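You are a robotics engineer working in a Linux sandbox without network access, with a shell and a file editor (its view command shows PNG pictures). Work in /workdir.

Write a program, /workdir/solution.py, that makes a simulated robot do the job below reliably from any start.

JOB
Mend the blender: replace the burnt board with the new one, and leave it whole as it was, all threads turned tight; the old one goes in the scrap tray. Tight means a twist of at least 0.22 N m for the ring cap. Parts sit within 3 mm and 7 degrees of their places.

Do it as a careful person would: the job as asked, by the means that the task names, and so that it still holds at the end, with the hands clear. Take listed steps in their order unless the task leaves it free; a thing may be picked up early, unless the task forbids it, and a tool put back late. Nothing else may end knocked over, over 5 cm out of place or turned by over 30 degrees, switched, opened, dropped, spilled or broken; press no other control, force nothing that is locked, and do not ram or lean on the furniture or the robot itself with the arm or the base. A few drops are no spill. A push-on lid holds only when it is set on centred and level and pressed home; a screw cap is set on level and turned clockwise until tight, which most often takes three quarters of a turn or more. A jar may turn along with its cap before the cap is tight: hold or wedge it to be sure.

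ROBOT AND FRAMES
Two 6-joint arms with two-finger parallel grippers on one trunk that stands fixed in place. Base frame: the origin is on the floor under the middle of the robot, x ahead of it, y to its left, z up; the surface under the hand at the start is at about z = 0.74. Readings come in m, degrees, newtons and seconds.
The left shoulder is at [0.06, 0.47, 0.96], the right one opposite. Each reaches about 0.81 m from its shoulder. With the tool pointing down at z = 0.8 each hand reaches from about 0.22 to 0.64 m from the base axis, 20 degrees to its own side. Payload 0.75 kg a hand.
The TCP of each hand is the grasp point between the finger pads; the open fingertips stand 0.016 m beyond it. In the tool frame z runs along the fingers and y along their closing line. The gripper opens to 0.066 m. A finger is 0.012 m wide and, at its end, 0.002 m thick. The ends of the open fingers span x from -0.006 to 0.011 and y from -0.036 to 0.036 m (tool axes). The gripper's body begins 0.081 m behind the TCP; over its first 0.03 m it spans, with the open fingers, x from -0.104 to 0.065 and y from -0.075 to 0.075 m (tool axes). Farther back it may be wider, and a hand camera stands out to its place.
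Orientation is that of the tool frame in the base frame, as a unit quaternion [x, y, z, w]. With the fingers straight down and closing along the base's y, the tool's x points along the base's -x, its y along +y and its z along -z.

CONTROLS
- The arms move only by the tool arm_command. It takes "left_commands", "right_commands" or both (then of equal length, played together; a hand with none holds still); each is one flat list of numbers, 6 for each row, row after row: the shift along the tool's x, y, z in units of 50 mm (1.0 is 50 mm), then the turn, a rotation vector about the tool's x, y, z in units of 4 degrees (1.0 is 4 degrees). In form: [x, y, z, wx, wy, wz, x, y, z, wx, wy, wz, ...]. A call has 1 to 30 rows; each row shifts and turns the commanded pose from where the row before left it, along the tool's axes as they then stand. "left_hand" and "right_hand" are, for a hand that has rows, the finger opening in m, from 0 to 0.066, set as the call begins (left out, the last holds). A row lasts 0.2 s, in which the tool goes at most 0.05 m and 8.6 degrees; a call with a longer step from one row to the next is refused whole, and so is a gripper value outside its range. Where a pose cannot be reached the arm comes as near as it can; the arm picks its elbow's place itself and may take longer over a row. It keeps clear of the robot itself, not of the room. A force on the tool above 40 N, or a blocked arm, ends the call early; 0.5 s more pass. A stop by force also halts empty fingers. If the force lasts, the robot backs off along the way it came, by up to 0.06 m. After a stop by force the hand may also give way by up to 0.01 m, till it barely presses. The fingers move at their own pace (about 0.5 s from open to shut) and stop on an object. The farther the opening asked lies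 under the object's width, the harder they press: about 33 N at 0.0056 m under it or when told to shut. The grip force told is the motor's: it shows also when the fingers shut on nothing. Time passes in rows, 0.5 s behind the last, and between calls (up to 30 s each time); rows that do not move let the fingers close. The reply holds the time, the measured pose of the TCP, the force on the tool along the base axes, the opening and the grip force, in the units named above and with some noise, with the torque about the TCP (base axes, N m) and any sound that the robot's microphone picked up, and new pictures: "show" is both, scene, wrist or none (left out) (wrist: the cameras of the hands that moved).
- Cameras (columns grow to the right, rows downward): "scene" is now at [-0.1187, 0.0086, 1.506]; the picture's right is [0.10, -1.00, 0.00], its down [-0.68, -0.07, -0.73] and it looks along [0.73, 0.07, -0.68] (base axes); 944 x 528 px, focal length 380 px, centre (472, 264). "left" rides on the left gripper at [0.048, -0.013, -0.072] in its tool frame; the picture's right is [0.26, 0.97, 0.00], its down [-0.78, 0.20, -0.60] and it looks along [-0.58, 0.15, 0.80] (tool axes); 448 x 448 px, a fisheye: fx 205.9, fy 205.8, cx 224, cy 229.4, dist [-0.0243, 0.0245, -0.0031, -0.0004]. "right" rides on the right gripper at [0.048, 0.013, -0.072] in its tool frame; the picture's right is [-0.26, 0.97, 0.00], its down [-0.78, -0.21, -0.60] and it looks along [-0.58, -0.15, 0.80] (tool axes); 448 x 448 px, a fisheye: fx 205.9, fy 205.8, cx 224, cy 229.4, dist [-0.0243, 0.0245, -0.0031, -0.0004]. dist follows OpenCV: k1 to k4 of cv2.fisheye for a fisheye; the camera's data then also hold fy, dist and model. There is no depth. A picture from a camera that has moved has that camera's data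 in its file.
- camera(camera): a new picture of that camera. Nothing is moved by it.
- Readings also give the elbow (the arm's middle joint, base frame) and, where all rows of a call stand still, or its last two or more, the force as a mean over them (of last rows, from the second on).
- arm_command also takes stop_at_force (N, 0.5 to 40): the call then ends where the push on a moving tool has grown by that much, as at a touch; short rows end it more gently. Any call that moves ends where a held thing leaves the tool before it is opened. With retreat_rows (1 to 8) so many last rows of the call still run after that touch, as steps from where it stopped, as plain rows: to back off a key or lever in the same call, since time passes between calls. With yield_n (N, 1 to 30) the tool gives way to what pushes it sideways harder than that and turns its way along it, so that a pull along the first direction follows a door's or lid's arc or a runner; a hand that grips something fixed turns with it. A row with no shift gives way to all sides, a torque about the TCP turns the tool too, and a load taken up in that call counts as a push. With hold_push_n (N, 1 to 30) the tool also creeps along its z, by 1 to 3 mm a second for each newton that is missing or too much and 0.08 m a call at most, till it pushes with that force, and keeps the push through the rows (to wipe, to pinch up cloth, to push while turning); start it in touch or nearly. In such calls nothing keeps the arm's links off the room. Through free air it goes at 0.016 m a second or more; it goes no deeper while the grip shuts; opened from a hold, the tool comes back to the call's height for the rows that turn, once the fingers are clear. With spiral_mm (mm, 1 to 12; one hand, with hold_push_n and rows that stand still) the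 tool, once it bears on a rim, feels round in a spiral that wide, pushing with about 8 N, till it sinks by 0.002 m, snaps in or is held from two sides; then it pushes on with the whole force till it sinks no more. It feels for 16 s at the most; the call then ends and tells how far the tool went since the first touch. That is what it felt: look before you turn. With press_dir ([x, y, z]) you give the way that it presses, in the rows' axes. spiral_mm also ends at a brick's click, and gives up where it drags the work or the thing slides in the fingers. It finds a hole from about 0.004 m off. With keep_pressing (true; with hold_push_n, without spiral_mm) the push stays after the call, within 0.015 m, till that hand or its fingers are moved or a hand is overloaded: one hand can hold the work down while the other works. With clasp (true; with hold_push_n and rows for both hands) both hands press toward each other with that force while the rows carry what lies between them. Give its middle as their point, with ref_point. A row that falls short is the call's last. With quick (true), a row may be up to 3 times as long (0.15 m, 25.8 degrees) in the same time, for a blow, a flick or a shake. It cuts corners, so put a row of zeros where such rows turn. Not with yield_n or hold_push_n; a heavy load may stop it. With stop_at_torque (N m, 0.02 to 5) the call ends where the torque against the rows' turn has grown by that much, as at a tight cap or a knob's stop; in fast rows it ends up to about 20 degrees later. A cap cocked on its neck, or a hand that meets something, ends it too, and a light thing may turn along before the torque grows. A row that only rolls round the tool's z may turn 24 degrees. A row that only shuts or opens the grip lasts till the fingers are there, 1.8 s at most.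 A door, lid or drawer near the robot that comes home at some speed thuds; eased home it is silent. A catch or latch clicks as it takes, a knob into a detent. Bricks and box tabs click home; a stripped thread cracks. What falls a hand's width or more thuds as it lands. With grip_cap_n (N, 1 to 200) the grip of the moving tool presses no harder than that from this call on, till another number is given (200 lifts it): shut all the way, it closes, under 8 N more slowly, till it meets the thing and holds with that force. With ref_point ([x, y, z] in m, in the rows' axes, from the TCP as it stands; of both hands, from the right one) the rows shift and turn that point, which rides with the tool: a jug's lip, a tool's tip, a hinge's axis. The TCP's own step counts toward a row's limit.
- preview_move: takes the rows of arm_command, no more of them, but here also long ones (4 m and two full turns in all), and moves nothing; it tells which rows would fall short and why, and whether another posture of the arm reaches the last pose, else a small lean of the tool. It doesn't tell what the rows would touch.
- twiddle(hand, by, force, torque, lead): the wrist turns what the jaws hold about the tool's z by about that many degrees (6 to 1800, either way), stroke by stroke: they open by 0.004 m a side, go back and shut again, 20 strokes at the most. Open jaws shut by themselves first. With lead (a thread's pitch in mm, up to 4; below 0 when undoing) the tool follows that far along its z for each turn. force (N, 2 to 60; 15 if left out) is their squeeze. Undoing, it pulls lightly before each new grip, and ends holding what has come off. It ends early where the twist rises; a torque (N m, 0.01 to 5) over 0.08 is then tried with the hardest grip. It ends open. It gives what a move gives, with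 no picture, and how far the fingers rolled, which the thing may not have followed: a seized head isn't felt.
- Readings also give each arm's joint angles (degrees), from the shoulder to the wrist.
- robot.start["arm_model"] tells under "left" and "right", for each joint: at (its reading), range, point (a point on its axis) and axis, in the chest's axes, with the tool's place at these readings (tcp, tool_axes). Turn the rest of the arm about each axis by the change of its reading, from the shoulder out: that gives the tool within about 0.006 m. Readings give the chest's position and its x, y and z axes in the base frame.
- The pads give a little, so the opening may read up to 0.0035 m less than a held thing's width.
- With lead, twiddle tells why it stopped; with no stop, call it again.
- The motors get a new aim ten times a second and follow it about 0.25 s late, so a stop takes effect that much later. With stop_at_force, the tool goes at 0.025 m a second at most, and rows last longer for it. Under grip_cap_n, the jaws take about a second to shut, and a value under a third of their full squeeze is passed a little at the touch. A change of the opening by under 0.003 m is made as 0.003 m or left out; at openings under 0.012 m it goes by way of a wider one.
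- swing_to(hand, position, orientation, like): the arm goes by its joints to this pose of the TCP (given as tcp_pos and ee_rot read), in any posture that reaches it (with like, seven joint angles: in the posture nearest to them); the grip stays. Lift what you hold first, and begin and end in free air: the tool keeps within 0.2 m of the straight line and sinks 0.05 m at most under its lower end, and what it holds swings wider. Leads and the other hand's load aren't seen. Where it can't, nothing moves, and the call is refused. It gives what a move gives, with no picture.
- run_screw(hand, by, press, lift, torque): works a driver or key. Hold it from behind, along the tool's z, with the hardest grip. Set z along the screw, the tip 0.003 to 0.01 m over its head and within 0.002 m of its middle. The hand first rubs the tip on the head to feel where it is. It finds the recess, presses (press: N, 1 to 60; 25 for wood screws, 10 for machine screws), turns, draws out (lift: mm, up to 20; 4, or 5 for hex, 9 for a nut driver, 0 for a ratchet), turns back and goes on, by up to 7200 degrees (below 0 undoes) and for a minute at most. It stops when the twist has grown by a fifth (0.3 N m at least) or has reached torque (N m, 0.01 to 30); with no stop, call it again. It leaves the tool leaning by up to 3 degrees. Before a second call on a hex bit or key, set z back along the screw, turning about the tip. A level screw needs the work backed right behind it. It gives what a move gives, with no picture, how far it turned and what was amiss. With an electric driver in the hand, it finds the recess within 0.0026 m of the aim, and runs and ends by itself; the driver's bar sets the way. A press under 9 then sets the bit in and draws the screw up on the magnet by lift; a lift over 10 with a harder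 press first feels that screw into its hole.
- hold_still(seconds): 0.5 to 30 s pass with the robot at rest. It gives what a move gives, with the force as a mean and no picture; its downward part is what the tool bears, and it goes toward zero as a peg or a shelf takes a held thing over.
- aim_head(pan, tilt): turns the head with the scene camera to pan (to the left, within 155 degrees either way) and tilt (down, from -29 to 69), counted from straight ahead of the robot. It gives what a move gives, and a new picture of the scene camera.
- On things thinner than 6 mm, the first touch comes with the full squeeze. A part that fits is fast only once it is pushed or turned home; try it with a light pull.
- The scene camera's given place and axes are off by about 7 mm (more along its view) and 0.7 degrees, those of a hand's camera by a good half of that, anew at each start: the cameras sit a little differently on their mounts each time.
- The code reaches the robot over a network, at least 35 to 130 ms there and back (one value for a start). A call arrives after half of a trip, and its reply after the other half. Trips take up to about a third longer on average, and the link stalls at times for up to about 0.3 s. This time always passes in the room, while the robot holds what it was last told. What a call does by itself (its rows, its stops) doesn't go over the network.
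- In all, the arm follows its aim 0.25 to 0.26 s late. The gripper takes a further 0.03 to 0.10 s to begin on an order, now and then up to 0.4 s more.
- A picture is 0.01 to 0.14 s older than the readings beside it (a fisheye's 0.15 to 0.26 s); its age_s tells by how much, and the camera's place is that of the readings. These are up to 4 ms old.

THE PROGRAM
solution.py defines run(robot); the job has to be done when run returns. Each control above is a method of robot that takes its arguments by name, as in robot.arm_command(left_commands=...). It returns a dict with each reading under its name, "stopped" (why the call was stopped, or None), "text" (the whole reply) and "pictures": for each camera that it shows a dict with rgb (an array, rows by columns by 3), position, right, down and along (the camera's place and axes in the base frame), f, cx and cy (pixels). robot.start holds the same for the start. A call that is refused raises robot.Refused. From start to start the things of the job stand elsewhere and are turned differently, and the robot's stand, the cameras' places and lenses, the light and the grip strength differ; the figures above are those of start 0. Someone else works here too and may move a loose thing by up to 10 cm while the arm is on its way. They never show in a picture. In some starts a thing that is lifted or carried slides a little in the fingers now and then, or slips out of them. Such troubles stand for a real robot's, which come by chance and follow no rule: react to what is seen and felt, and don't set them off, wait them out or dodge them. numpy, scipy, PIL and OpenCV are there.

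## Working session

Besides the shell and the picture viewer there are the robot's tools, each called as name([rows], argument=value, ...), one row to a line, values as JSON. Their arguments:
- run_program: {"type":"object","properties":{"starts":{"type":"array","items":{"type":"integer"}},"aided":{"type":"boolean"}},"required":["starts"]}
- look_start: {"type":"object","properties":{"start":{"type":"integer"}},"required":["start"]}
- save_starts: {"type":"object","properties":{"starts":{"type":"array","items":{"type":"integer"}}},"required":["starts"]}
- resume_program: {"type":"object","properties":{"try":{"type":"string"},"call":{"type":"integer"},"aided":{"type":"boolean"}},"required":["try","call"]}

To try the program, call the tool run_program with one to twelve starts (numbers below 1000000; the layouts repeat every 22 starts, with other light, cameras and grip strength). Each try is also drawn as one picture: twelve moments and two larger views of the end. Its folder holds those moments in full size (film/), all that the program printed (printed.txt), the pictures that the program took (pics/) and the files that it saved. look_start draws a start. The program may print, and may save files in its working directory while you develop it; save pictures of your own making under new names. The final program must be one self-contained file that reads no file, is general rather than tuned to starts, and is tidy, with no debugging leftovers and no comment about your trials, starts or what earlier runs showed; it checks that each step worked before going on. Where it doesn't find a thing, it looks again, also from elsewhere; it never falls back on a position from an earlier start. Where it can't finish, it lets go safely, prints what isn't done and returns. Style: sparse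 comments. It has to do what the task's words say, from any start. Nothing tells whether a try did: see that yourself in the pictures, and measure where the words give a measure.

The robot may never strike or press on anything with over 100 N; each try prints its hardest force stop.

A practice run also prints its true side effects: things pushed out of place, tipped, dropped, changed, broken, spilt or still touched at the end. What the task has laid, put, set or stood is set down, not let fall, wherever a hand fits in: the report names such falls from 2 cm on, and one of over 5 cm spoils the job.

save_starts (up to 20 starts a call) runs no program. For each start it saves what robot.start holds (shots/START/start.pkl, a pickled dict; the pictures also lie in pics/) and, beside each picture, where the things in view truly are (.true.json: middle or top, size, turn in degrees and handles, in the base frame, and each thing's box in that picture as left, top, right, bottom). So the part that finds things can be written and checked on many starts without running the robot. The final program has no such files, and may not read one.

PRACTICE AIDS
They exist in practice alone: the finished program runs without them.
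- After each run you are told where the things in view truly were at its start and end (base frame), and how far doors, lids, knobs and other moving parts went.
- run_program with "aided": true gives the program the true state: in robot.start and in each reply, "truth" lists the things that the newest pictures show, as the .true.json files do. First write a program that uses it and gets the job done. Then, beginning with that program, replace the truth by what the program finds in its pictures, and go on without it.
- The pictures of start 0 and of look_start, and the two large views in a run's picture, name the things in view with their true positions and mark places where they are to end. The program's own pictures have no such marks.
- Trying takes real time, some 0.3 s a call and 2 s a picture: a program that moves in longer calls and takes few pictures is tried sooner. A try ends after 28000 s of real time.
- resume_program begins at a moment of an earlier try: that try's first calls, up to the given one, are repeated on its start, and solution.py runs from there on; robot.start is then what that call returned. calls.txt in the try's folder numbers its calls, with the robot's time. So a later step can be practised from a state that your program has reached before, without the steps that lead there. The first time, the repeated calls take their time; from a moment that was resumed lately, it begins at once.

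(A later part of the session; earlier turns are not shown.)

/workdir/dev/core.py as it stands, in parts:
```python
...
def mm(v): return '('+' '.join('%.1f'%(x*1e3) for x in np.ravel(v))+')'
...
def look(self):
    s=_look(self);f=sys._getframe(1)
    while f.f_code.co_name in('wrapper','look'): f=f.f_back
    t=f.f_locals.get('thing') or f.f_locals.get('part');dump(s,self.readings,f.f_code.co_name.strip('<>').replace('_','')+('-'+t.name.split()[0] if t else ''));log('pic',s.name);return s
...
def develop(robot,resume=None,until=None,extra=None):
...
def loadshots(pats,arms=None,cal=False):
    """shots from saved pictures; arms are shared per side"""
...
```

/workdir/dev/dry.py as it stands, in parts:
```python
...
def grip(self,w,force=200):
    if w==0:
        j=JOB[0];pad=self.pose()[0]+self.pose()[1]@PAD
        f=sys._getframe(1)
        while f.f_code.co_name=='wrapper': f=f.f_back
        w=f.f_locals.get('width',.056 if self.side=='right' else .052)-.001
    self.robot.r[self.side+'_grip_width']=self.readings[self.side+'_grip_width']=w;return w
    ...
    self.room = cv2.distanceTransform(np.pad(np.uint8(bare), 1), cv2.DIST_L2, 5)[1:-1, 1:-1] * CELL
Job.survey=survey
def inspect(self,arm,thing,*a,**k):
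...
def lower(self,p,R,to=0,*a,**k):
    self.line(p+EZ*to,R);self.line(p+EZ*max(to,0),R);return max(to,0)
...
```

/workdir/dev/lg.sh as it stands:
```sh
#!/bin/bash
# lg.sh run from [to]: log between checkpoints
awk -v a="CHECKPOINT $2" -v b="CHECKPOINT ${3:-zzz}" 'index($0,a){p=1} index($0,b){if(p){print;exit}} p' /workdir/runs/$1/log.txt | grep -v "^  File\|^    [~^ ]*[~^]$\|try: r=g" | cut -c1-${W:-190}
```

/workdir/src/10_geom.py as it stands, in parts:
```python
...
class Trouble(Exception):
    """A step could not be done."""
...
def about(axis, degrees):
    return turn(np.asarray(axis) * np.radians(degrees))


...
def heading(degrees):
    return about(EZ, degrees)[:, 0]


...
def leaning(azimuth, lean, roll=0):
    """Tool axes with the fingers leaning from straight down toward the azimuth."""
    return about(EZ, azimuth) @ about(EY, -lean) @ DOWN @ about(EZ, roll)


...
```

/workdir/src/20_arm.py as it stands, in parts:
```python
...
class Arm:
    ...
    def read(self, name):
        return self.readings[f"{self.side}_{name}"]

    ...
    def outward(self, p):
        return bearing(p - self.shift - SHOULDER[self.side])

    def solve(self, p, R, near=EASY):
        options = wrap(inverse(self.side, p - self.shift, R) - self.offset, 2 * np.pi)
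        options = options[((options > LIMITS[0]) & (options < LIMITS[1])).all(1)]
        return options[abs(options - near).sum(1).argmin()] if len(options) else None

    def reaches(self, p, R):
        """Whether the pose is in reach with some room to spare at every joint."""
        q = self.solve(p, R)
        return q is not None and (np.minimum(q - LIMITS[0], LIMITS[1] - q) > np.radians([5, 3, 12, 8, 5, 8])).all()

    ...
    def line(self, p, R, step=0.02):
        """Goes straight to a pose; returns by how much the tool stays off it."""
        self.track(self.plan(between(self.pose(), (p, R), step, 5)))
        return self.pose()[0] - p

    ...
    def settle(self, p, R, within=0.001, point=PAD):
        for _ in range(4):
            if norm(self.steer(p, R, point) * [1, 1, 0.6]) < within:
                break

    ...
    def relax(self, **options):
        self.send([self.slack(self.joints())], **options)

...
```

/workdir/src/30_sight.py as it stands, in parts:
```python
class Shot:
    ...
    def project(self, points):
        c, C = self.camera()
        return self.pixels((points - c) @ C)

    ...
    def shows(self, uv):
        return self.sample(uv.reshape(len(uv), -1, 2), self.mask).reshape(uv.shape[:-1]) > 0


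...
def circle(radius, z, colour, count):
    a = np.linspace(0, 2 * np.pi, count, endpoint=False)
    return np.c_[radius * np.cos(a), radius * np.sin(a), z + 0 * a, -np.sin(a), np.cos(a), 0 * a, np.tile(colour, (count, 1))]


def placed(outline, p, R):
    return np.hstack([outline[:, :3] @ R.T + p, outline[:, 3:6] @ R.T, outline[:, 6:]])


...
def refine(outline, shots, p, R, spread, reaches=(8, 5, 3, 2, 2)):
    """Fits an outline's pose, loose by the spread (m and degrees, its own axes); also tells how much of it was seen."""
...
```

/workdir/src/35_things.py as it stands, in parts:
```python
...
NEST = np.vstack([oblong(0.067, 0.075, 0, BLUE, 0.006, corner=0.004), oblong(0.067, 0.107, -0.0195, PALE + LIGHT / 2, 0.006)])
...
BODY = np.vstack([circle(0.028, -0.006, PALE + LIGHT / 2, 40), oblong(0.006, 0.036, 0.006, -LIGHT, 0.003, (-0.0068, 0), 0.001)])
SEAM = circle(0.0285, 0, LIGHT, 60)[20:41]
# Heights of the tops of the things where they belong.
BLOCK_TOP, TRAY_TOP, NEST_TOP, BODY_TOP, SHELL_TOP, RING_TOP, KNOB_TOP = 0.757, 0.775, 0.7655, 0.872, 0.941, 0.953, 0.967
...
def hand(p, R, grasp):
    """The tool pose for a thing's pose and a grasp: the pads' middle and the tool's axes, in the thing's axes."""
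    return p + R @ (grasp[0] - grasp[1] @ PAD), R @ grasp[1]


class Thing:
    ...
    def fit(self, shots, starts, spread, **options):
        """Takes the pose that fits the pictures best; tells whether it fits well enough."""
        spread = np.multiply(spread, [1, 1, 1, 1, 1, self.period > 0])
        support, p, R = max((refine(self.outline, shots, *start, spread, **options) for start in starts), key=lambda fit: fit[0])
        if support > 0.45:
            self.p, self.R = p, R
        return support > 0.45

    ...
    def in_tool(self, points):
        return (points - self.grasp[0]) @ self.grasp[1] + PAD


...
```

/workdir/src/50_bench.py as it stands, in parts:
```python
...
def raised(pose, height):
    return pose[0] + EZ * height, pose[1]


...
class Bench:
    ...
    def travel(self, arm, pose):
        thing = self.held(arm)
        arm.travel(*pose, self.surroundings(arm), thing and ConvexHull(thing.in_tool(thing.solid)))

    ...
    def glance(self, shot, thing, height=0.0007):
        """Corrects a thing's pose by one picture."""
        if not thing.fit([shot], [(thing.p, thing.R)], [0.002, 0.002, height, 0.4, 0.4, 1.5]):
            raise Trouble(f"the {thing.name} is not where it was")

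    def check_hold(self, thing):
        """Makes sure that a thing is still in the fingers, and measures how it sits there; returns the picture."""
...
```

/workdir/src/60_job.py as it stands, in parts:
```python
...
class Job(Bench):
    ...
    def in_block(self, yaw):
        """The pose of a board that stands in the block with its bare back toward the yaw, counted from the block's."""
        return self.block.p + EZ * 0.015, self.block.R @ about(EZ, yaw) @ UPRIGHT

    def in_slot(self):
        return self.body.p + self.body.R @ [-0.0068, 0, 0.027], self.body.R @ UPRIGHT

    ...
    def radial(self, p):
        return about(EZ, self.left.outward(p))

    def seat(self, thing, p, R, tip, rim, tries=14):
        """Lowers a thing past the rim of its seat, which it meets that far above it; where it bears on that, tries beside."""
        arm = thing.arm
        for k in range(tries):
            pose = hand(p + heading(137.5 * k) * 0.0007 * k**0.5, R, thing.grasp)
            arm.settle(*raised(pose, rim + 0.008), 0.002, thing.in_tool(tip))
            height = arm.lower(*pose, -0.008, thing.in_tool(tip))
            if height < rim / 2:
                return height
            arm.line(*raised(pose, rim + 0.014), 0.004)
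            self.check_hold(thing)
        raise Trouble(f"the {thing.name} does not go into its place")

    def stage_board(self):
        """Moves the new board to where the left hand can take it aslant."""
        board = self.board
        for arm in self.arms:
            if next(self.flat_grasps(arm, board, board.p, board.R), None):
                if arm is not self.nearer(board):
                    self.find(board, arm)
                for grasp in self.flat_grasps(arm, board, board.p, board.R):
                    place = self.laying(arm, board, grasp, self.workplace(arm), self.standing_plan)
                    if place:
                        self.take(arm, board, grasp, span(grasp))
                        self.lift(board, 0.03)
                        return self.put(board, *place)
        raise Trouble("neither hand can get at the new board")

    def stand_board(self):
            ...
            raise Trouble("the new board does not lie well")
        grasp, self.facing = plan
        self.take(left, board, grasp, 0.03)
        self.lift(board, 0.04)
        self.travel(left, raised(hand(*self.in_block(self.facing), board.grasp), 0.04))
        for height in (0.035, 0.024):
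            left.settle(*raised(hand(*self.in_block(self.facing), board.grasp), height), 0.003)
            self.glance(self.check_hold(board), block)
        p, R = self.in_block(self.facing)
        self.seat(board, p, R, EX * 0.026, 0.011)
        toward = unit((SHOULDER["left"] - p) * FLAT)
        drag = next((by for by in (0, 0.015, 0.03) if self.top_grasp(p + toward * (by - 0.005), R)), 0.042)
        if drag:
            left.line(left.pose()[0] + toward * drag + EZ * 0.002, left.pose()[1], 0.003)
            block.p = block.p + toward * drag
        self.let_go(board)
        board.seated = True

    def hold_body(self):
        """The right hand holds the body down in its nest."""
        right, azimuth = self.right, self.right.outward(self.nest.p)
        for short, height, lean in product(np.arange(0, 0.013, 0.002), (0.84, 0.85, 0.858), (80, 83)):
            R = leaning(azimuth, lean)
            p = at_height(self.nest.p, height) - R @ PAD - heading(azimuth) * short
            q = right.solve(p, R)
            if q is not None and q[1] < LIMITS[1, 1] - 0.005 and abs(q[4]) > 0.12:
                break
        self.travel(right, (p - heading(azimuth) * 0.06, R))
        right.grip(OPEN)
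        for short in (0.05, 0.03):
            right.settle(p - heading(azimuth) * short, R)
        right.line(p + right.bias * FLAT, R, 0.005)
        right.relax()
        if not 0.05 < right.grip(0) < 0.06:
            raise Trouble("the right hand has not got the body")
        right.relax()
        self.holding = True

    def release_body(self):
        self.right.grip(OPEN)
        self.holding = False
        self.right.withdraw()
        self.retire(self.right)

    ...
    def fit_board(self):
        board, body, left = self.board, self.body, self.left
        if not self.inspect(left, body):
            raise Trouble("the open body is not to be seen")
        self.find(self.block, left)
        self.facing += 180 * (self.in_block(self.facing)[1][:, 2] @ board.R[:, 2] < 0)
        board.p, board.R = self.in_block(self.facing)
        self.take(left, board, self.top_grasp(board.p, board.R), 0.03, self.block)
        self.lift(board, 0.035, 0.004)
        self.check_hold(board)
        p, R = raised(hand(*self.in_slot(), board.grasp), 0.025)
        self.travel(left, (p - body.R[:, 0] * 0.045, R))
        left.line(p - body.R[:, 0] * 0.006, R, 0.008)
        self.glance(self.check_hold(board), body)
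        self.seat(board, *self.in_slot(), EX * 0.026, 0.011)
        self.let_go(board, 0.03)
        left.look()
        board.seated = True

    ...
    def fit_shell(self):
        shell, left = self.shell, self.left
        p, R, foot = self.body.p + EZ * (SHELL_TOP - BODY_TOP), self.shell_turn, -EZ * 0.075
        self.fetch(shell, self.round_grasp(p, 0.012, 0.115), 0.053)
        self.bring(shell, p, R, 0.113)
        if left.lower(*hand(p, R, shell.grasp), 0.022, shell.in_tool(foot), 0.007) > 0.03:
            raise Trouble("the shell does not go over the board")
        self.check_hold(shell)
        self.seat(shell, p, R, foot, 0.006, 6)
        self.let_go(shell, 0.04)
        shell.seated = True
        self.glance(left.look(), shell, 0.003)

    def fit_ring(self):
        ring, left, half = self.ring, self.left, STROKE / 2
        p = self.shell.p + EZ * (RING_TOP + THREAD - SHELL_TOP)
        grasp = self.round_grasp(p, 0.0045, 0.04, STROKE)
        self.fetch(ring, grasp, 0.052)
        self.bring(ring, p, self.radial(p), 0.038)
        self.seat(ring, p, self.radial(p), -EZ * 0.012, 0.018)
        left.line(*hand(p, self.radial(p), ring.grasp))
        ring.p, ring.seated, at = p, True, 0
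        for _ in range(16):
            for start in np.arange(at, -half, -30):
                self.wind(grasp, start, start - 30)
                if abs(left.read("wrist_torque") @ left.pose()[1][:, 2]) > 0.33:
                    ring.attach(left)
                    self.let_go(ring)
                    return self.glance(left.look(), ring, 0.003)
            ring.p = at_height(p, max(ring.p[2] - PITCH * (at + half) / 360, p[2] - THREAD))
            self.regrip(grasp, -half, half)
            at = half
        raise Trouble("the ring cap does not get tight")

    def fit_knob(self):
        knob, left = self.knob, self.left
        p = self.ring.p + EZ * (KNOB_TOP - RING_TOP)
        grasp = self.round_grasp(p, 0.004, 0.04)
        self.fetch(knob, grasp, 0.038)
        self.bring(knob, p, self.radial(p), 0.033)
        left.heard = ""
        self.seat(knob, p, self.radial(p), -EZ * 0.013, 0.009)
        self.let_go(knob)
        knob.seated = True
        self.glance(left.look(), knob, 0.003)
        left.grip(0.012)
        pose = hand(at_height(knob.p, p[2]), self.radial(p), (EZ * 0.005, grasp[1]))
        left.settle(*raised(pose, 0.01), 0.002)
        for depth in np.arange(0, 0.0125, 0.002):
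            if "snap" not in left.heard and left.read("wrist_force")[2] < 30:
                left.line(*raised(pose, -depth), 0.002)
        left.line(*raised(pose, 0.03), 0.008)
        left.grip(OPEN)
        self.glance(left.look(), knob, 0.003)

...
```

```bash
cd /workdir && ls runs/032_start0/*.pkl runs/041_start*/p*right_dev* 2>/dev/null| grep -v lookaround | tr '\n' ' '; for r in 041_start0 041_start4 041_start9; do tail -3 runs/$r/printed.txt | cut -c1-200; grep CHECKPOINT runs/$r/log.txt | tail -2; done; dev/lg.sh 041_start4 hold_body remove_knob
```

```text
runs/032_start0/ck_hold_body.pkl runs/032_start0/ck_release_body.pkl runs/032_start0/ck_remove_burnt.pkl runs/032_start0/ck_remove_knob.pkl runs/032_start0/ck_remove_ring.pkl runs/032_start0/ck_remove_shell.pkl runs/032_start0/ck_scrap_burnt.pkl runs/032_start0/ck_stand_board.pkl runs/032_start0/ck_survey.pkl runs/032_start0/p024_left_inspect-board.pkl runs/032_start0/p025_left_inspect-board.pkl runs/032_start0/p026_left_inspect-new.pkl runs/032_start0/p027_left_inspect-new.pkl runs/032_start0/p028_right_inspect-new.pkl runs/032_start0/p029_right_inspect-new.pkl runs/032_start0/p030_right_take-new.pkl runs/032_start0/p031_right_checkhold-new.pkl runs/032_start0/p032_left_inspect-board.pkl runs/032_start0/p033_left_inspect-board.pkl runs/032_start0/p034_left_inspect-new.pkl runs/032_start0/p035_left_inspect-new.pkl runs/032_start0/p036_left_take-new.pkl runs/032_start0/p037_left_standboard.pkl runs/032_start0/p038_left_standboard.pkl runs/032_start0/p039_left_checkhold-new.pkl runs/032_start0/p040_left_checkhold-new.pkl runs/032_start0/p041_left_checkhold-new.pkl runs/032_start0/p042_left_checkhold-new.pkl runs/032_start0/p043_left_checkhold-new.pkl runs/032_start0/p044_left_checkhold-new.pkl runs/032_start0/p045_left_checkhold-new.pkl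 runs/032_start0/p046_left_checkhold-new.pkl runs/032_start0/p047_right_holdbody.pkl runs/032_start0/p048_left_inspect-knob.pkl runs/032_start0/p049_left_inspect-knob.pkl runs/032_start0/p050_left_take-knob.pkl runs/032_start0/p051_left_checkhold-knob.pkl runs/032_start0/p052_left_checkhold-knob.pkl runs/032_start0/p053_left_take-ring.pkl runs/032_start0/p054_left_checkhold-ring.pkl runs/032_start0/p055_left_checkhold-ring.pkl runs/032_start0/p056_left_take-shell.pkl runs/032_start0/p057_left_checkhold-shell.pkl runs/032_start0/p058_left_checkhold-shell.pkl runs/032_start0/p059_left_inspect-body.pkl runs/032_start0/p060_left_inspect-body.pkl runs/032_start0/p061_left_removeburnt.pkl runs/032_start0/p062_left_checkhold-burnt.pkl runs/032_start0/p063_right_inspect-scrap.pkl runs/032_start0/p064_right_inspect-scrap.pkl runs/032_start0/p065_right_inspect-burnt.pkl runs/032_start0/p066_right_inspect-burnt.pkl runs/032_start0/p067_left_develop.pkl FAILED in remove_knob Trouble('the fingers have not got the knob')
== CHECKPOINT hold_body call 234 t 542.9 real 262 cpu 17
== CHECKPOINT remove_knob call 246 t 566.6 real 271 cpu 17
FAILED in hold_body Trouble('the right hand has not got the body')
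== CHECKPOINT stand_board call 85 t 218.9 real 108 cpu 10
== CHECKPOINT hold_body call 167 t 380.5 real 188 cpu 14
FAILED in stand_board Trouble('the new board does not go into its place')
== CHECKPOINT survey call 0 t 0.0 real 0 cpu 0
== CHECKPOINT stand_board call 85 t 215.0 real 108 cpu 10
== CHECKPOINT hold_body call 167 t 380.5 real 188 cpu 14
travel -> r (482.3 115.5 863.5) err (2.3 -0.6 11.5) q [ 54.  54.  74.  -2. -27.  -2.]
grip -> r (0.066,) 0.0661 0.1N
line -> r (488.2 123.6 863.5) err (-0.7 -0.0 -2.7) F [-6.5, -8.7, 4.0] Tz -0.06
line -> r (488.6 123.6 865.0) err (1.4 -0.4 2.2) F [6.0, 7.9, -5.9] Tz -0.02
line -> r (487.6 123.8 863.2) err (0.2 0.0 1.4) F [0.6, 1.9, 3.5] Tz -0.02
line -> r (499.5 139.9 862.6) err (-0.6 -2.0 -3.7) F [-8.9, -12.4, 5.1] Tz 0.00
line -> r (500.0 140.9 865.0) err (0.0 -1.6 -5.5) F [-10.0, -12.3, 5.5] Tz -0.02
line -> r (499.9 141.2 867.1) err (0.9 -1.0 -0.2) F [3.0, 3.3, -6.6] Tz 0.05
line -> r (499.4 141.0 865.4) err (1.3 -1.0 -0.7) F [-3.8, -6.2, 4.0] Tz 0.02
line -> r (516.5 165.3 863.5) err (-1.1 0.2 -4.2) F [-10.8, -16.3, 4.5] Tz 0.03
grip -> r (0,) 0.0498 26.9N
Traceback (most recent call last):
core.Trouble: the right hand has not got the body

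pic 35
```

```bash
cd /workdir && cat > /tmp/t.py <<'E'
import sys;sys.path.insert(0,'/workdir/dev')
from core import *
s=loadshots('runs/032_start0/p047*.pkl',cal=True)[0]
print(s.things.keys() if s.things else None,[ (t['name'],t['centre']) for t in s.truth if 'centre' in t])
p=np.array([.42,.07,NEST_TOP]);az=s.arm.outward(p);R=np.eye(3)
SE=circle(0.0285, 0, -LIGHT, 60)[20:41]
O=np.vstack([NEST,placed(SE,EZ*(.866-NEST_TOP),about(EZ,az))])
ims=[]
for d in ([0,0,0],[.008,0,0],[-.008,0,0],[0,.008,0],[0,-.008,0],[0,0,.005],[0,0,-.005],[.007,.007,.004],[-.007,-.007,-.004]):
    sup,a,A=refine(O,[s],p+d,R,[.006,.006,.004,.3,.3,2],(12,8,5,3,2,2));print(d,round(sup,2),mm(a-p))
    if not ims: 
        im=cv2.resize(s.lens['rgb'][...,::-1],None,fx=2,fy=2,interpolation=cv2.INTER_CUBIC);uv=s.project(placed(O,a,A)[:,:3])
        for u,ok in zip(uv,s.shows(uv)): cv2.circle(im,tuple(np.int32(u*2+.5)),2,(255,0,255) if ok else (255,255,0),-1)
        ims.append(im)
cv2.imwrite('/tmp/a.png',ims[0])
E
python /tmp/t.py
```

```text
dict_keys(['blender', 'body', 'knob', 'ring cap', 'shell', 'new board', 'burnt board', 'board block', 'scrap tray']) [('new board', [0.485, 0.27, 0.771]), ('handle shell', [0.42, 0.07, 0.903]), ('ring cap', [0.42, 0.07, 0.947]), ('top knob', [0.42, 0.07, 0.96]), ('blender body', [0.42, 0.07, 0.854]), ('board block', [0.481, 0.271, 0.748]), ('scrap tray', [0.46, -0.23, 0.757]), ('leaflet', [0.697, -0.11, 0.873])]
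[0, 0, 0] 0.58 (2.4 -1.6 0.3)
[0.008, 0, 0] 0.58 (2.4 -1.6 0.3)
[-0.008, 0, 0] 0.58 (2.4 -1.6 0.3)
[0, 0.008, 0] 0.58 (2.4 -1.6 0.3)
[0, -0.008, 0] 0.58 (2.4 -1.6 0.3)
[0, 0, 0.005] 0.58 (2.4 -1.6 0.4)
[0, 0, -0.005] 0.58 (2.4 -1.6 0.3)
[0.007, 0.007, 0.004] 0.58 (2.4 -1.6 0.3)
[-0.007, -0.007, -0.004] 0.24 (-8.0 -11.0 -6.7)
```

View /tmp/a.png

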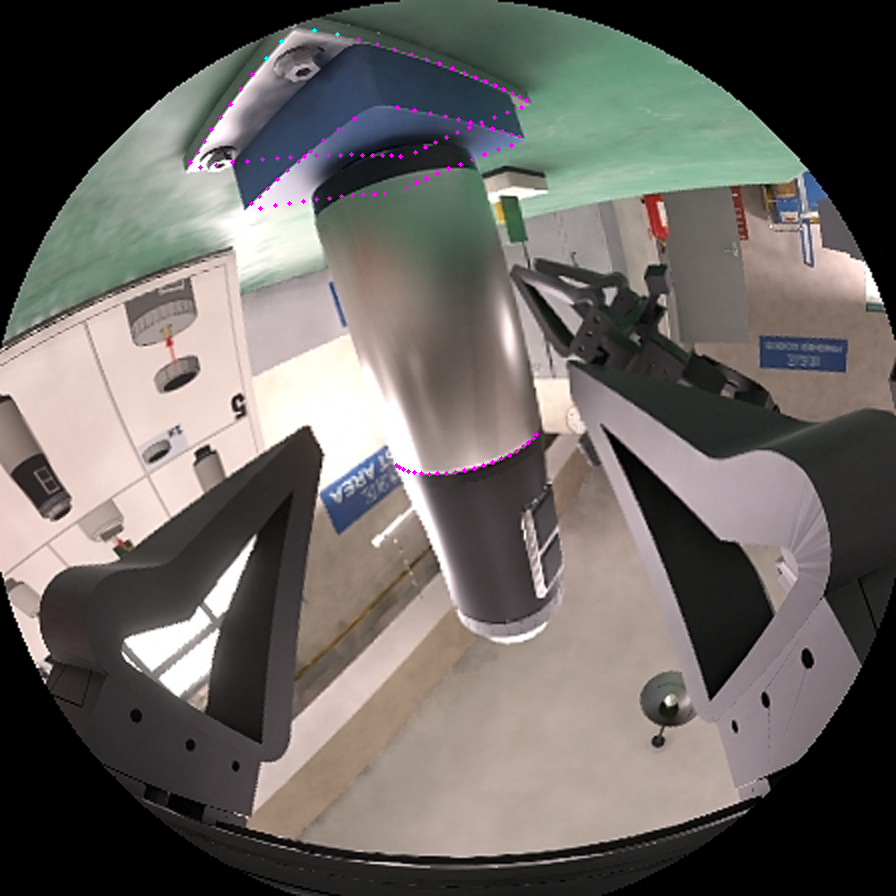

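```bash
cd /workdir && python - <<'E'
def sub(f,a,b,n=1):
    s=open(f).read(); assert s.count(a)>=1,(f,a); open(f,'w').write(s.replace(a,b) if n==0 else s.replace(a,b,n))
def swap(f,a,b,new):
    s=open(f).read();i=s.index(a);j=s.index(b,i+1);open(f,'w').write(s[:i]+new+s[j:])
T='src/35_things.py';J='src/60_job.py';B='src/50_bench.py'
sub(T,"SEAM = circle(0.0285, 0, LIGHT, 60)[20:41]\n","SEAM = circle(0.0285, 0.1005, -LIGHT, 60)[20:41]\n")
swap(J,"    def hold_body(","    def release_body(",'''    def holding_pose(self, foot):
        """Where the right hand grips the blender from the side, as deep and as low as it reaches."""
        right, azimuth = self.right, self.right.outward(foot)
        for heights in ((0.075, 0.085, 0.093), (0.11, 0.125)):
            for short, height, lean in product(np.arange(-0.006, 0.0061, 0.002), heights, (80, 83)):
                R = leaning(azimuth, lean)
                p = foot + EZ * height - R @ PAD - heading(azimuth) * short
                q = right.solve(p, R)
                if q is not None and q[1] < LIMITS[1, 1] - 0.01 and abs(q[4]) > 0.12:
                    return p, R
        raise Trouble("the blender is out of the right arm's reach")

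    def hold_body(self):
        """The right hand holds the body down in its nest."""
        right, foot, azimuth = self.right, self.nest.p, self.right.outward(self.nest.p)
        back, outline = -heading(azimuth), np.vstack([NEST, placed(SEAM, 0, self.nest.R.T @ about(EZ, azimuth))])
        p, R = self.holding_pose(foot + back * 0.015)
        self.travel(right, (p + back * 0.055, R))
        right.grip(OPEN)
        right.settle(p + back * 0.04, R, 0.002)
        shot = right.look()
        support, foot, _ = max((refine(outline, [shot], foot + shift, self.nest.R, [0.006, 0.006, 0.004, 0.3, 0.3, 2], (10, 6, 3, 2, 2))
                                for shift in np.vstack([np.eye(3), -np.eye(3)]) * 0.006), key=lambda fit: fit[0])
        if support < 0.35:
            raise Trouble("the right hand's camera does not see the blender")
        p, R = self.holding_pose(foot)
        right.settle(p + back * 0.025, R, 0.0015)
        right.line(p, R, 0.005)
        right.relax()
        if not 0.052 < right.grip(0) < 0.06:
            raise Trouble("the right hand has not got the body")
        right.relax()
        self.holding = True

''')
swap(J,"    def seat(","    def stage_board(",'''    def seat(self, thing, place, tip, rim, aim=None, tries=12):
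        """Lowers a thing past the rim of its seat, which it meets that far above it; where it bears on that, tries beside."""
        arm = thing.arm
        for k in range(tries):
            p, R = place()
            pose = hand(p + heading(137.5 * k) * 0.0006 * k**0.5, R, thing.grasp)
            arm.settle(*raised(pose, rim + 0.006), 0.0015, thing.in_tool(tip))
            height = arm.lower(*pose, -0.008, thing.in_tool(tip))
            if height < min(0.0035, rim / 2):
                return height
            if aim and abs(height - rim) < 0.004:
                aim.p = aim.p + EZ * (height - rim) / 2
            arm.line(*raised(pose, rim + 0.012), 0.004)
            shot = self.check_hold(thing)
            if aim:
                self.glance(shot, aim)
        raise Trouble(f"the {thing.name} does not go into its place")

''')
sub(J,'''        p, R = self.in_block(self.facing)
        self.seat(board, p, R, EX * 0.026, 0.011)
''','''        self.seat(board, lambda: self.in_block(self.facing), EX * 0.026, 0.011, block)
        p, R = self.in_block(self.facing)
''')
sub(J,'''        self.seat(board, *self.in_slot(), EX * 0.026, 0.011)
''','''        self.seat(board, self.in_slot, EX * 0.026, 0.011, body)
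        self.check_hold(board)
''')
sub(J,"self.seat(shell, p, R, foot, 0.006, 6)","self.seat(shell, lambda: (p, R), foot, 0.006, tries=6)")
sub(J,"self.seat(ring, p, self.radial(p), -EZ * 0.012, 0.018)","self.seat(ring, lambda: (p, self.radial(p)), -EZ * 0.012, 0.018)")
sub(J,"self.seat(knob, p, self.radial(p), -EZ * 0.013, 0.009)","self.seat(knob, lambda: (p, self.radial(p)), -EZ * 0.013, 0.009)")
E
sed -i "s/^Job.survey=survey/Job.survey=survey;core.refine=lambda o,s,p,R,*a,**k:(1,p,R)/" dev/dry.py
cat > solution.py <<'E'
import sys; sys.path.insert(0,'/workdir/dev')
from core import *
def run(robot): develop(robot)
E
python dev/dry.py 0 4 9 12 17
```

```text
0 [0.42 0.07] [ 0.519 -0.025] 126.0 ok calls 393 t 1163 pics 88 cpu 8
4 [0.52 0.17] [0.637 0.351] -24.0 ok calls 371 t 1081 pics 80 cpu 5
9 [0.47 0.07] [0.51  0.174] -31.0 ok calls 370 t 1105 pics 80 cpu 5
12 [0.42 0.22] [0.395 0.411] 203.0 ok calls 370 t 1055 pics 80 cpu 5
17 [0.37 0.12] [ 0.364 -0.015] 259.0 ok calls 390 t 1119 pics 86 cpu 6
```

run_program(starts=[0,4,6,9], aided=true)

```text
start 0: the program ran to its end; ended at 881 s after 369 calls; force stops 0; side effects: rw body is still touched; picture: runs/044_start0/film.png
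truly, at the start (base frame, m): new board middle [0.519, -0.025, 0.744], turned 36.0 degrees; handle shell middle [0.42, 0.07, 0.903], turned -90.0 degrees; ring cap middle [0.42, 0.07, 0.947], turned -90.0 degrees; top knob middle [0.42, 0.07, 0.96], turned -90.0 degrees; scrap tray top [0.46, -0.23, 0.744], turned -90.0 degrees; blender body middle [0.42, 0.07, 0.854], turned -90.0 degrees; scrap tray middle [0.46, -0.23, 0.757], turned -90.0 degrees
truly, at the end (base frame, m): new board middle [0.483, 0.27, 0.771], turned 90.0 degrees; handle shell middle [0.419, 0.07, 0.903], turned -86.0 degrees; ring cap middle [0.368, 0.541, 0.746], turned 155.0 degrees; top knob middle [0.428, 0.462, 0.746], turned -43.0 degrees; burnt board middle [0.408, 0.071, 0.899], turned -90.0 degrees; scrap tray top [0.46, -0.23, 0.744], turned -90.0 degrees; blender body middle [0.419, 0.07, 0.854], turned -90.0 degrees; board block middle [0.479, 0.27, 0.748], turned -90.0 degrees; scrap tray middle [0.46, -0.23, 0.757], turned -90.0 degrees; leaflet middle [0.697, -0.11, 0.873], turned -87.0 degrees
FAILED in remove_shell Trouble('the fingers do not get down beside the shell')

start 4: the program ran to its end; ended at 531 s after 252 calls; force stops 0; side effects: rw shell is still touched; rw cap is still touched; picture: runs/044_start4/film.png
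truly, at the start (base frame, m): new board middle [0.637, 0.351, 0.75], turned -114.0 degrees; handle shell middle [0.52, 0.17, 0.903], turned -90.0 degrees; ring cap middle [0.52, 0.17, 0.947], turned -90.0 degrees; top knob middle [0.52, 0.17, 0.96], turned -90.0 degrees; scrap tray top [0.56, -0.13, 0.744], turned -90.0 degrees; blender body middle [0.52, 0.17, 0.854], turned -90.0 degrees
truly, at the end (base frame, m): new board middle [0.656, 0.352, 0.771], turned 76.0 degrees; handle shell middle [0.531, 0.171, 0.905], turned -91.0 degrees; ring cap middle [0.534, 0.171, 0.949], turned -72.0 degrees; top knob middle [0.608, 0.549, 0.746], turned -50.0 degrees; scrap tray top [0.56, -0.13, 0.744], turned -90.0 degrees; blender body middle [0.527, 0.171, 0.856], turned -90.0 degrees; leaflet middle [0.778, 0.064, 0.873], turned -85.0 degrees; board block middle [0.652, 0.353, 0.748], turned -104.0 degrees; scrap tray middle [0.56, -0.13, 0.757], turned -90.0 degrees
FAILED in remove_ring Trouble('the left arm stopped: stopped in row 14 (right hand): the arm was blocked (hand on the other arm); the commanded pose is now the measured one')

start 6: the program ran to its end; ended at 717 s after 309 calls; force stops 0; side effects: rw body is still touched; picture: runs/044_start6/film.png
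truly, at the start (base frame, m): new board middle [0.481, 0.225, 0.744], turned 4.0 degrees; handle shell middle [0.42, 0.12, 0.903], turned -90.0 degrees; ring cap middle [0.42, 0.12, 0.947], turned -90.0 degrees; top knob middle [0.42, 0.12, 0.96], turned -90.0 degrees; scrap tray top [0.46, -0.18, 0.744], turned -90.0 degrees; blender body middle [0.42, 0.12, 0.854], turned -90.0 degrees; scrap tray middle [0.46, -0.18, 0.757], turned -90.0 degrees; board block middle [0.48, 0.32, 0.748], turned -90.0 degrees
truly, at the end (base frame, m): new board middle [0.483, 0.319, 0.771], turned 88.0 degrees; handle shell middle [0.422, 0.12, 0.904], turned -88.0 degrees; ring cap middle [0.422, 0.12, 0.951], turned 90.0 degrees; top knob middle [0.43, 0.522, 0.746], turned -38.0 degrees; blender body middle [0.421, 0.12, 0.855], turned -89.0 degrees; board block middle [0.479, 0.319, 0.748], turned -92.0 degrees; scrap tray middle [0.46, -0.18, 0.757], turned -90.0 degrees; leaflet middle [0.72, -0.077, 0.873], turned -86.0 degrees
FAILED in remove_ring Trouble('the fingers have lost the ring cap')

start 9: the program ran to its end; ended at 839 s after 365 calls; force stops 0; side effects: rw body is still touched; picture: runs/044_start9/film.png
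truly, at the start (base frame, m): new board middle [0.51, 0.174, 0.744], turned -121.0 degrees; handle shell middle [0.47, 0.07, 0.903], turned -90.0 degrees; ring cap middle [0.47, 0.07, 0.947], turned -90.0 degrees; top knob middle [0.47, 0.07, 0.96], turned -90.0 degrees; scrap tray top [0.51, -0.23, 0.744], turned -90.0 degrees; blender body middle [0.47, 0.07, 0.854], turned -90.0 degrees; board block middle [0.53, 0.27, 0.748], turned -90.0 degrees; scrap tray middle [0.51, -0.23, 0.757], turned -90.0 degrees
truly, at the end (base frame, m): new board middle [0.535, 0.269, 0.771], turned 89.0 degrees; handle shell middle [0.472, 0.069, 0.904], turned -88.0 degrees; ring cap middle [0.437, 0.55, 0.746], turned 147.0 degrees; top knob middle [0.471, 0.461, 0.746], turned -47.0 degrees; blender body middle [0.471, 0.07, 0.855], turned -91.0 degrees; board block middle [0.531, 0.27, 0.748], turned -91.0 degrees; scrap tray middle [0.51, -0.23, 0.757], turned -90.0 degrees; leaflet middle [0.766, -0.199, 0.873], turned -76.0 degrees
FAILED in remove_shell Trouble('the shell is not where it was')
```

```bash
cd /workdir && W=170; export W; dev/lg.sh 044_start0 remove_shell | head -30; echo ------; dev/lg.sh 044_start6 remove_ring | grep -v "line ->" | head -70
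```

```text
== CHECKPOINT remove_shell call 356 t 856.3 real 522 cpu 17
take shell (421.4 68.4 940.7)[yaw -48.0 z [ 0.  0. 90.]] TRUE [0.419, 0.07, 0.903] yaw -86.0 tilt 0 z [0.866, 0.941]
  travel -> l (420.4 69.4 980.7) err (-7.1 1.8 45.6) q [48. 18. 77.  1. 61.  2.]
  grip -> l (0.066,) 0.0658 0.1N
  line -> l (420.4 69.4 972.7) err (-6.8 -0.1 32.6) F [2.1, -2.1, 5.3] Tz 0.05
  line -> l (420.4 69.4 972.7) err (-7.2 -0.2 33.0) F [3.0, -3.6, 4.7] Tz 0.01
  line -> l (420.4 69.4 972.7) err (-6.1 0.1 33.3) F [1.7, -2.4, 4.6] Tz -0.02
  line -> l (420.4 69.4 972.7) err (-7.7 0.1 32.8) F [3.7, -2.5, 3.8] Tz -0.02
  pic 48
  glance shell (421.4 68.4 940.7)[yaw -48.0 z [ 0.  0. 90.]] TRUE [0.419, 0.07, 0.903] yaw -86.0 tilt 0 z [0.866, 0.941]
    refine 0.81 moved (0.2 -1.1 1.0) [-0.  -0.2  0. ]
  glance -> None shell (421.6 67.3 941.7)[yaw -48.0 z [ 0.2 -0.  89.8]] TRUE [0.419, 0.07, 0.903] yaw -86.0 tilt 0 z [0.866, 0.941]
  line -> l (420.7 68.3 959.6) err (-6.5 0.4 34.6) F [2.0, -1.9, 4.9] Tz -0.01
  line -> l (420.7 68.3 959.6) err (-6.6 1.1 32.9) F [1.1, 0.3, 3.1] Tz 0.02
  line -> l (420.7 68.3 959.6) err (-7.0 1.6 31.8) F [3.0, -1.2, 4.3] Tz -0.04
  line -> l (420.7 68.3 959.6) err (-6.4 0.9 33.3) F [2.4, -1.5, 4.9] Tz -0.01
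  lower (420.7 68.3 941.6)
    line -> l (420.7 68.3 990.0) err (-5.3 -1.3 26.7) F [-6.7, 7.7, -5.3] Tz 0.00
  lower -> (75.1)
Traceback (most recent call last):
core.Trouble: the fingers do not get down beside the shell

pic 49
------
== CHECKPOINT remove_ring call 228 t 529.0 real 236 cpu 14
take ring cap (419.1 119.0 952.1)[yaw -44.4 z [ 0.  0. 90.]] TRUE [0.42, 0.121, 0.947] yaw -90.0 tilt 0 z [0.941, 0.953]
  travel -> l (420.5 117.6 999.5) err (-0.5 1.6 7.3) q [44. 24. 68. -0. 81.  1.]
  grip -> l (0.066,) 0.0660 0.1N
  pic 43
  glance ring cap (419.1 119.0 952.1)[yaw -44.4 z [ 0.  0. 90.]] TRUE [0.42, 0.121, 0.947] yaw -90.0 tilt 0 z [0.941, 0.953]
    refine 0.89 moved (-0.1 0.7 1.1) [ 0.  -0.1 -0. ]
  glance -> None ring cap (418.9 119.6 953.2)[yaw -44.4 z [ 0.1  0.  89.9]] TRUE [0.42, 0.121, 0.947] yaw -90.0 tilt 0 z [0.941, 0.953]
  lower (420.3 118.3 960.6)
  lower -> (-1.6)
  grip -> l (0,) 0.0510 29.0N
take -> None ring cap (418.9 119.6 953.2)[yaw -44.4 z [ 0.1  0.  89.9]] TRUE [0.42, 0.121, 0.947] yaw -90.0 tilt 0 z [0.941, 0.953]
wind -> 0 60 off (-0.5 -0.5 -1.0) F [-8.0, 8.8, -0.2] Tz -0.08 T6 -0.00 lag6 -0.3 w 0.0510
grip -> l (0.066,) 0.0660 0.0N
wind -> 60 -60 off (0.5 1.5 -0.0) F [-7.8, 6.9, -2.9] Tz 0.03 T6 -0.01 lag6 -0.2 w 0.0660
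grip -> l (0,) 0.0510 28.6N
wind -> -60 60 off (-0.6 -1.1 0.7) F [-7.8, 9.1, -0.2] Tz -0.05 T6 -0.03 lag6 -0.5 w 0.0510
grip -> l (0.066,) 0.0660 0.0N
wind -> 60 -60 off (0.8 0.5 0.2) F [-7.5, 6.1, -2.3] Tz 0.06 T6 -0.03 lag6 -0.1 w 0.0660
grip -> l (0,) 0.0510 28.2N
wind -> -60 60 off (-0.3 -1.3 0.4) F [-7.6, 9.5, 0.1] Tz -0.05 T6 -0.03 lag6 -0.4 w 0.0510
grip -> l (0.066,) 0.0660 0.1N
wind -> 60 -60 off (0.7 -0.8 1.1) F [-9.4, 7.7, -2.7] Tz 0.04 T6 -0.01 lag6 0.1 w 0.0660
grip -> l (0,) 0.0510 29.1N
wind -> -60 60 off (0.2 -1.6 0.8) F [-7.9, 9.6, 0.1] Tz -0.08 T6 -0.00 lag6 -0.2 w 0.0510
grip -> l (0.066,) 0.0660 0.0N
wind -> 60 -60 off (1.7 -0.9 0.9) F [-8.3, 6.2, -1.5] Tz 0.03 T6 -0.01 lag6 -0.1 w 0.0660
grip -> l (0,) 0.0510 29.3N
wind -> -60 60 off (0.8 -1.3 -0.9) F [-8.2, 9.9, -0.4] Tz -0.03 T6 -0.07 lag6 -0.5 w 0.0510
grip -> l (0.066,) 0.0660 0.2N
wind -> 60 -60 off (1.3 -1.3 0.9) F [-9.4, 7.5, -2.6] Tz 0.05 T6 -0.02 lag6 0.0 w 0.0660
grip -> l (0,) 0.0510 29.1N
wind -> -60 60 off (1.5 -0.8 3.4) F [-7.7, 9.6, 0.2] Tz -0.12 T6 0.10 lag6 -1.0 w 0.0510
grip -> l (0.066,) 0.0660 0.0N
wind -> 60 -60 off (1.2 -1.3 0.6) F [-8.8, 8.3, -2.8] Tz 0.05 T6 -0.02 lag6 0.0 w 0.0660
grip -> l (0,) 0.0510 28.9N
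wind -> -60 60 off (1.4 -0.6 2.3) F [-6.2, 8.4, 0.3] Tz -0.07 T6 0.06 lag6 -1.1 w 0.0510
grip -> l (0.066,) 0.0660 0.0N
wind -> 60 -60 off (2.3 -2.0 2.1) F [-8.3, 7.5, -2.1] Tz 0.03 T6 0.00 lag6 -0.1 w 0.0660
grip -> l (0,) 0.0510 28.9N
wind -> -60 60 off (3.3 1.8 5.9) F [-6.6, 10.6, 1.4] Tz -0.08 T6 0.10 lag6 -1.4 w 0.0510
grip -> l (0.066,) 0.0660 0.1N
wind -> 60 -60 off (1.9 -1.5 2.9) F [-4.6, 4.5, 0.2] Tz -0.01 T6 -0.01 lag6 -0.1 w 0.0660
grip -> l (0,) 0.0282 29.5N
Traceback (most recent call last):
core.Trouble: the fingers have lost the ring cap

pic 44
```

```bash
cd /workdir && W=150; export W; dev/lg.sh 044_start0 remove_ring remove_shell | tail -32 | grep -v refine; echo ------; dev/lg.sh 044_start6 remove_ring | grep  "line ->\|wind" | tail -32; tail -22 runs/044_start0/calls.txt | cut -c1-200
```

```text
  line -> l (419.5 71.2 1000.3) err (-0.2 1.4 -3.0) F [0.7, 0.5, -4.3] Tz -0.01
  check_hold ring cap grasp (-1.7 -0.0 -4.3)
    pic 46
  check_hold ->  ring cap (421.3 70.5 990.1)[yaw -47.9 z [-1.1  0.1 88.9]] TRUE [0.419, 0.073, 0.983] yaw 93.0 tilt 1 z [0.976, 0.99] grasp (-2.1 -0.2
pull_off -> True ring cap (421.3 70.5 990.1)[yaw -47.9 z [-1.1  0.1 88.9]] TRUE [0.419, 0.073, 0.983] yaw 93.0 tilt 1 z [0.976, 0.99] grasp (-2.1 -0.2
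put ring cap grasp (-2.1 -0.2 -4.7)
  travel -> l (395.9 548.9 804.2) err (-4.5 0.3 -1.0) q [-13.  10. 143. -23.   2.  26.]
  check_hold ring cap grasp (-2.1 -0.2 -4.7)
    pic 47
  check_hold ->  ring cap (391.9 550.8 795.8)[yaw 13.8 z [-1.   0.5 88.9]] TRUE [0.387, 0.553, 0.788] yaw 155.0 tilt 2 z [0.781, 0.795] grasp (-2.4 0.
  line -> l (395.6 549.1 771.4) err (-10.3 -1.4 21.2) F [-6.0, -2.8, 4.3] Tz 0.06
  line -> l (395.6 549.1 771.4) err (-10.8 -3.7 22.5) F [6.6, 4.8, -6.1] Tz -0.10
  line -> l (395.6 549.1 771.4) err (-12.2 -1.1 30.6) F [-1.7, 0.4, 5.0] Tz -0.04
  line -> l (395.6 549.1 771.4) err (-13.6 -2.4 29.8) F [-3.8, -0.3, 4.8] Tz -0.03
  lower (395.6 549.1 759.4)
    line -> l (395.6 549.1 798.2) err (-14.5 -5.2 25.2) F [-4.1, -0.8, -0.2] Tz 0.06
  lower -> (63.9)
  let_go ring cap grasp (-2.4 0.1 -4.5)
    !! heard: thud
    grip -> l (0.066,) 0.0658 0.1N
    line -> l (369.2 538.8 883.7) err (-12.3 -3.1 27.1) F [0.5, 0.2, -7.2] Tz 0.03
  let_go -> None ring cap (372.7 540.4 841.0)[yaw 13.6 z [-4.1 -0.9 85.8]] TRUE [0.368, 0.541, 0.746] yaw 155.0 tilt 0 z [0.74, 0.752]
put -> None ring cap (372.7 540.4 752.0)[yaw 13.2 z [ 0.  0. 90.]] TRUE [0.368, 0.541, 0.746] yaw 155.0 tilt 0 z [0.74, 0.752]
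== CHECKPOINT remove_shell call 356 t 856.3 real 522 cpu 17
------
line -> l (418.5 117.7 960.8) err (0.7 1.3 -0.0) F [-6.1, 6.0, -1.5] Tz 0.01
line -> l (418.5 117.7 960.8) err (0.5 0.8 0.2) F [-9.6, 8.9, -1.9] Tz -0.01
wind -> -60 60 off (-0.6 -1.1 0.7) F [-7.8, 9.1, -0.2] Tz -0.05 T6 -0.03 lag6 -0.5 w 0.0510
wind -> 60 -60 off (0.8 0.5 0.2) F [-7.5, 6.1, -2.3] Tz 0.06 T6 -0.03 lag6 -0.1 w 0.0660
line -> l (418.5 117.7 961.2) err (0.8 0.6 -0.4) F [-3.6, 3.4, -0.2] Tz -0.07
wind -> -60 60 off (-0.3 -1.3 0.4) F [-7.6, 9.5, 0.1] Tz -0.05 T6 -0.03 lag6 -0.4 w 0.0510
wind -> 60 -60 off (0.7 -0.8 1.1) F [-9.4, 7.7, -2.7] Tz 0.04 T6 -0.01 lag6 0.1 w 0.0660
line -> l (418.5 117.7 961.6) err (-0.3 0.5 -0.3) F [-2.4, 2.5, 0.0] Tz 0.03
wind -> -60 60 off (0.2 -1.6 0.8) F [-7.9, 9.6, 0.1] Tz -0.08 T6 -0.00 lag6 -0.2 w 0.0510
wind -> 60 -60 off (1.7 -0.9 0.9) F [-8.3, 6.2, -1.5] Tz 0.03 T6 -0.01 lag6 -0.1 w 0.0660
line -> l (418.5 117.7 962.1) err (1.3 0.6 1.7) F [7.5, -7.5, 0.7] Tz 0.02
line -> l (418.5 117.7 962.1) err (1.1 -0.8 2.3) F [7.6, -7.4, 1.2] Tz -0.05
line -> l (418.5 117.7 962.1) err (-0.9 0.1 -1.2) F [-2.7, 3.7, 0.0] Tz 0.01
wind -> -60 60 off (0.8 -1.3 -0.9) F [-8.2, 9.9, -0.4] Tz -0.03 T6 -0.07 lag6 -0.5 w 0.0510
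wind -> 60 -60 off (1.3 -1.3 0.9) F [-9.4, 7.5, -2.6] Tz 0.05 T6 -0.02 lag6 0.0 w 0.0660
line -> l (418.5 117.7 962.5) err (1.4 -1.0 1.3) F [8.0, -7.9, -1.5] Tz 0.02
line -> l (418.5 117.7 962.5) err (0.6 -0.4 2.0) F [11.1, -9.1, 1.7] Tz -0.04
wind -> -60 60 off (1.5 -0.8 3.4) F [-7.7, 9.6, 0.2] Tz -0.12 T6 0.10 lag6 -1.0 w 0.0510
wind -> 60 -60 off (1.2 -1.3 0.6) F [-8.8, 8.3, -2.8] Tz 0.05 T6 -0.02 lag6 0.0 w 0.0660
line -> l (418.5 117.7 962.9) err (0.5 -0.2 1.4) F [5.7, -5.7, -1.1] Tz 0.02
wind -> -60 60 off (1.4 -0.6 2.3) F [-6.2, 8.4, 0.3] Tz -0.07 T6 0.06 lag6 -1.1 w 0.0510
wind -> 60 -60 off (2.3 -2.0 2.1) F [-8.3, 7.5, -2.1] Tz 0.03 T6 0.00 lag6 -0.1 w 0.0660
line -> l (418.5 117.7 963.3) err (2.5 -1.9 2.4) F [10.7, -9.1, 1.4] Tz -0.07
line -> l (418.5 117.7 963.3) err (2.2 -2.1 3.6) F [9.1, -7.5, 1.8] Tz -0.02
line -> l (418.5 117.7 963.3) err (2.0 -2.5 3.1) F [10.9, -9.4, 2.2] Tz 0.00
line -> l (418.5 117.7 963.3) err (1.6 -2.8 2.9) F [10.4, -9.0, 1.0] Tz -0.02
wind -> -60 60 off (3.3 1.8 5.9) F [-6.6, 10.6, 1.4] Tz -0.08 T6 0.10 lag6 -1.4 w 0.0510
wind -> 60 -60 off (1.9 -1.5 2.9) F [-4.6, 4.5, 0.2] Tz -0.01 T6 -0.01 lag6 -0.1 w 0.0660
line -> l (418.5 117.7 963.7) err (2.6 -2.1 4.6) F [10.5, -9.2, 1.3] Tz -0.04
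line -> l (418.5 117.7 963.7) err (2.3 -1.7 4.3) F [11.1, -10.6, 2.3] Tz -0.06
line -> l (418.5 117.7 963.7) err (1.5 -1.1 4.2) F [10.5, -9.4, 1.7] Tz -0.02
line -> l (418.5 117.7 963.7) err (2.5 -2.0 5.2) F [10.1, -8.5, 1.4] Tz 0.00
348 839.6 s arm_command
349 842.5 s arm_command
350 843.9 s arm_command
351 847.0 s arm_command
352 848.8 s arm_command
353 850.2 s arm_command
354 851.6 s arm_command
355 853.9 s arm_command
356 856.3 s arm_command
357 861.2 s arm_command
358 862.4 s arm_command
359 864.5 s arm_command
360 866.1 s arm_command
361 867.7 s arm_command
362 869.3 s arm_command
363 870.8 s arm_command
364 873.0 s arm_command
365 874.6 s arm_command
366 876.2 s arm_command
367 877.9 s arm_command
368 879.3 s arm_command
369 880.5 s arm_command
```

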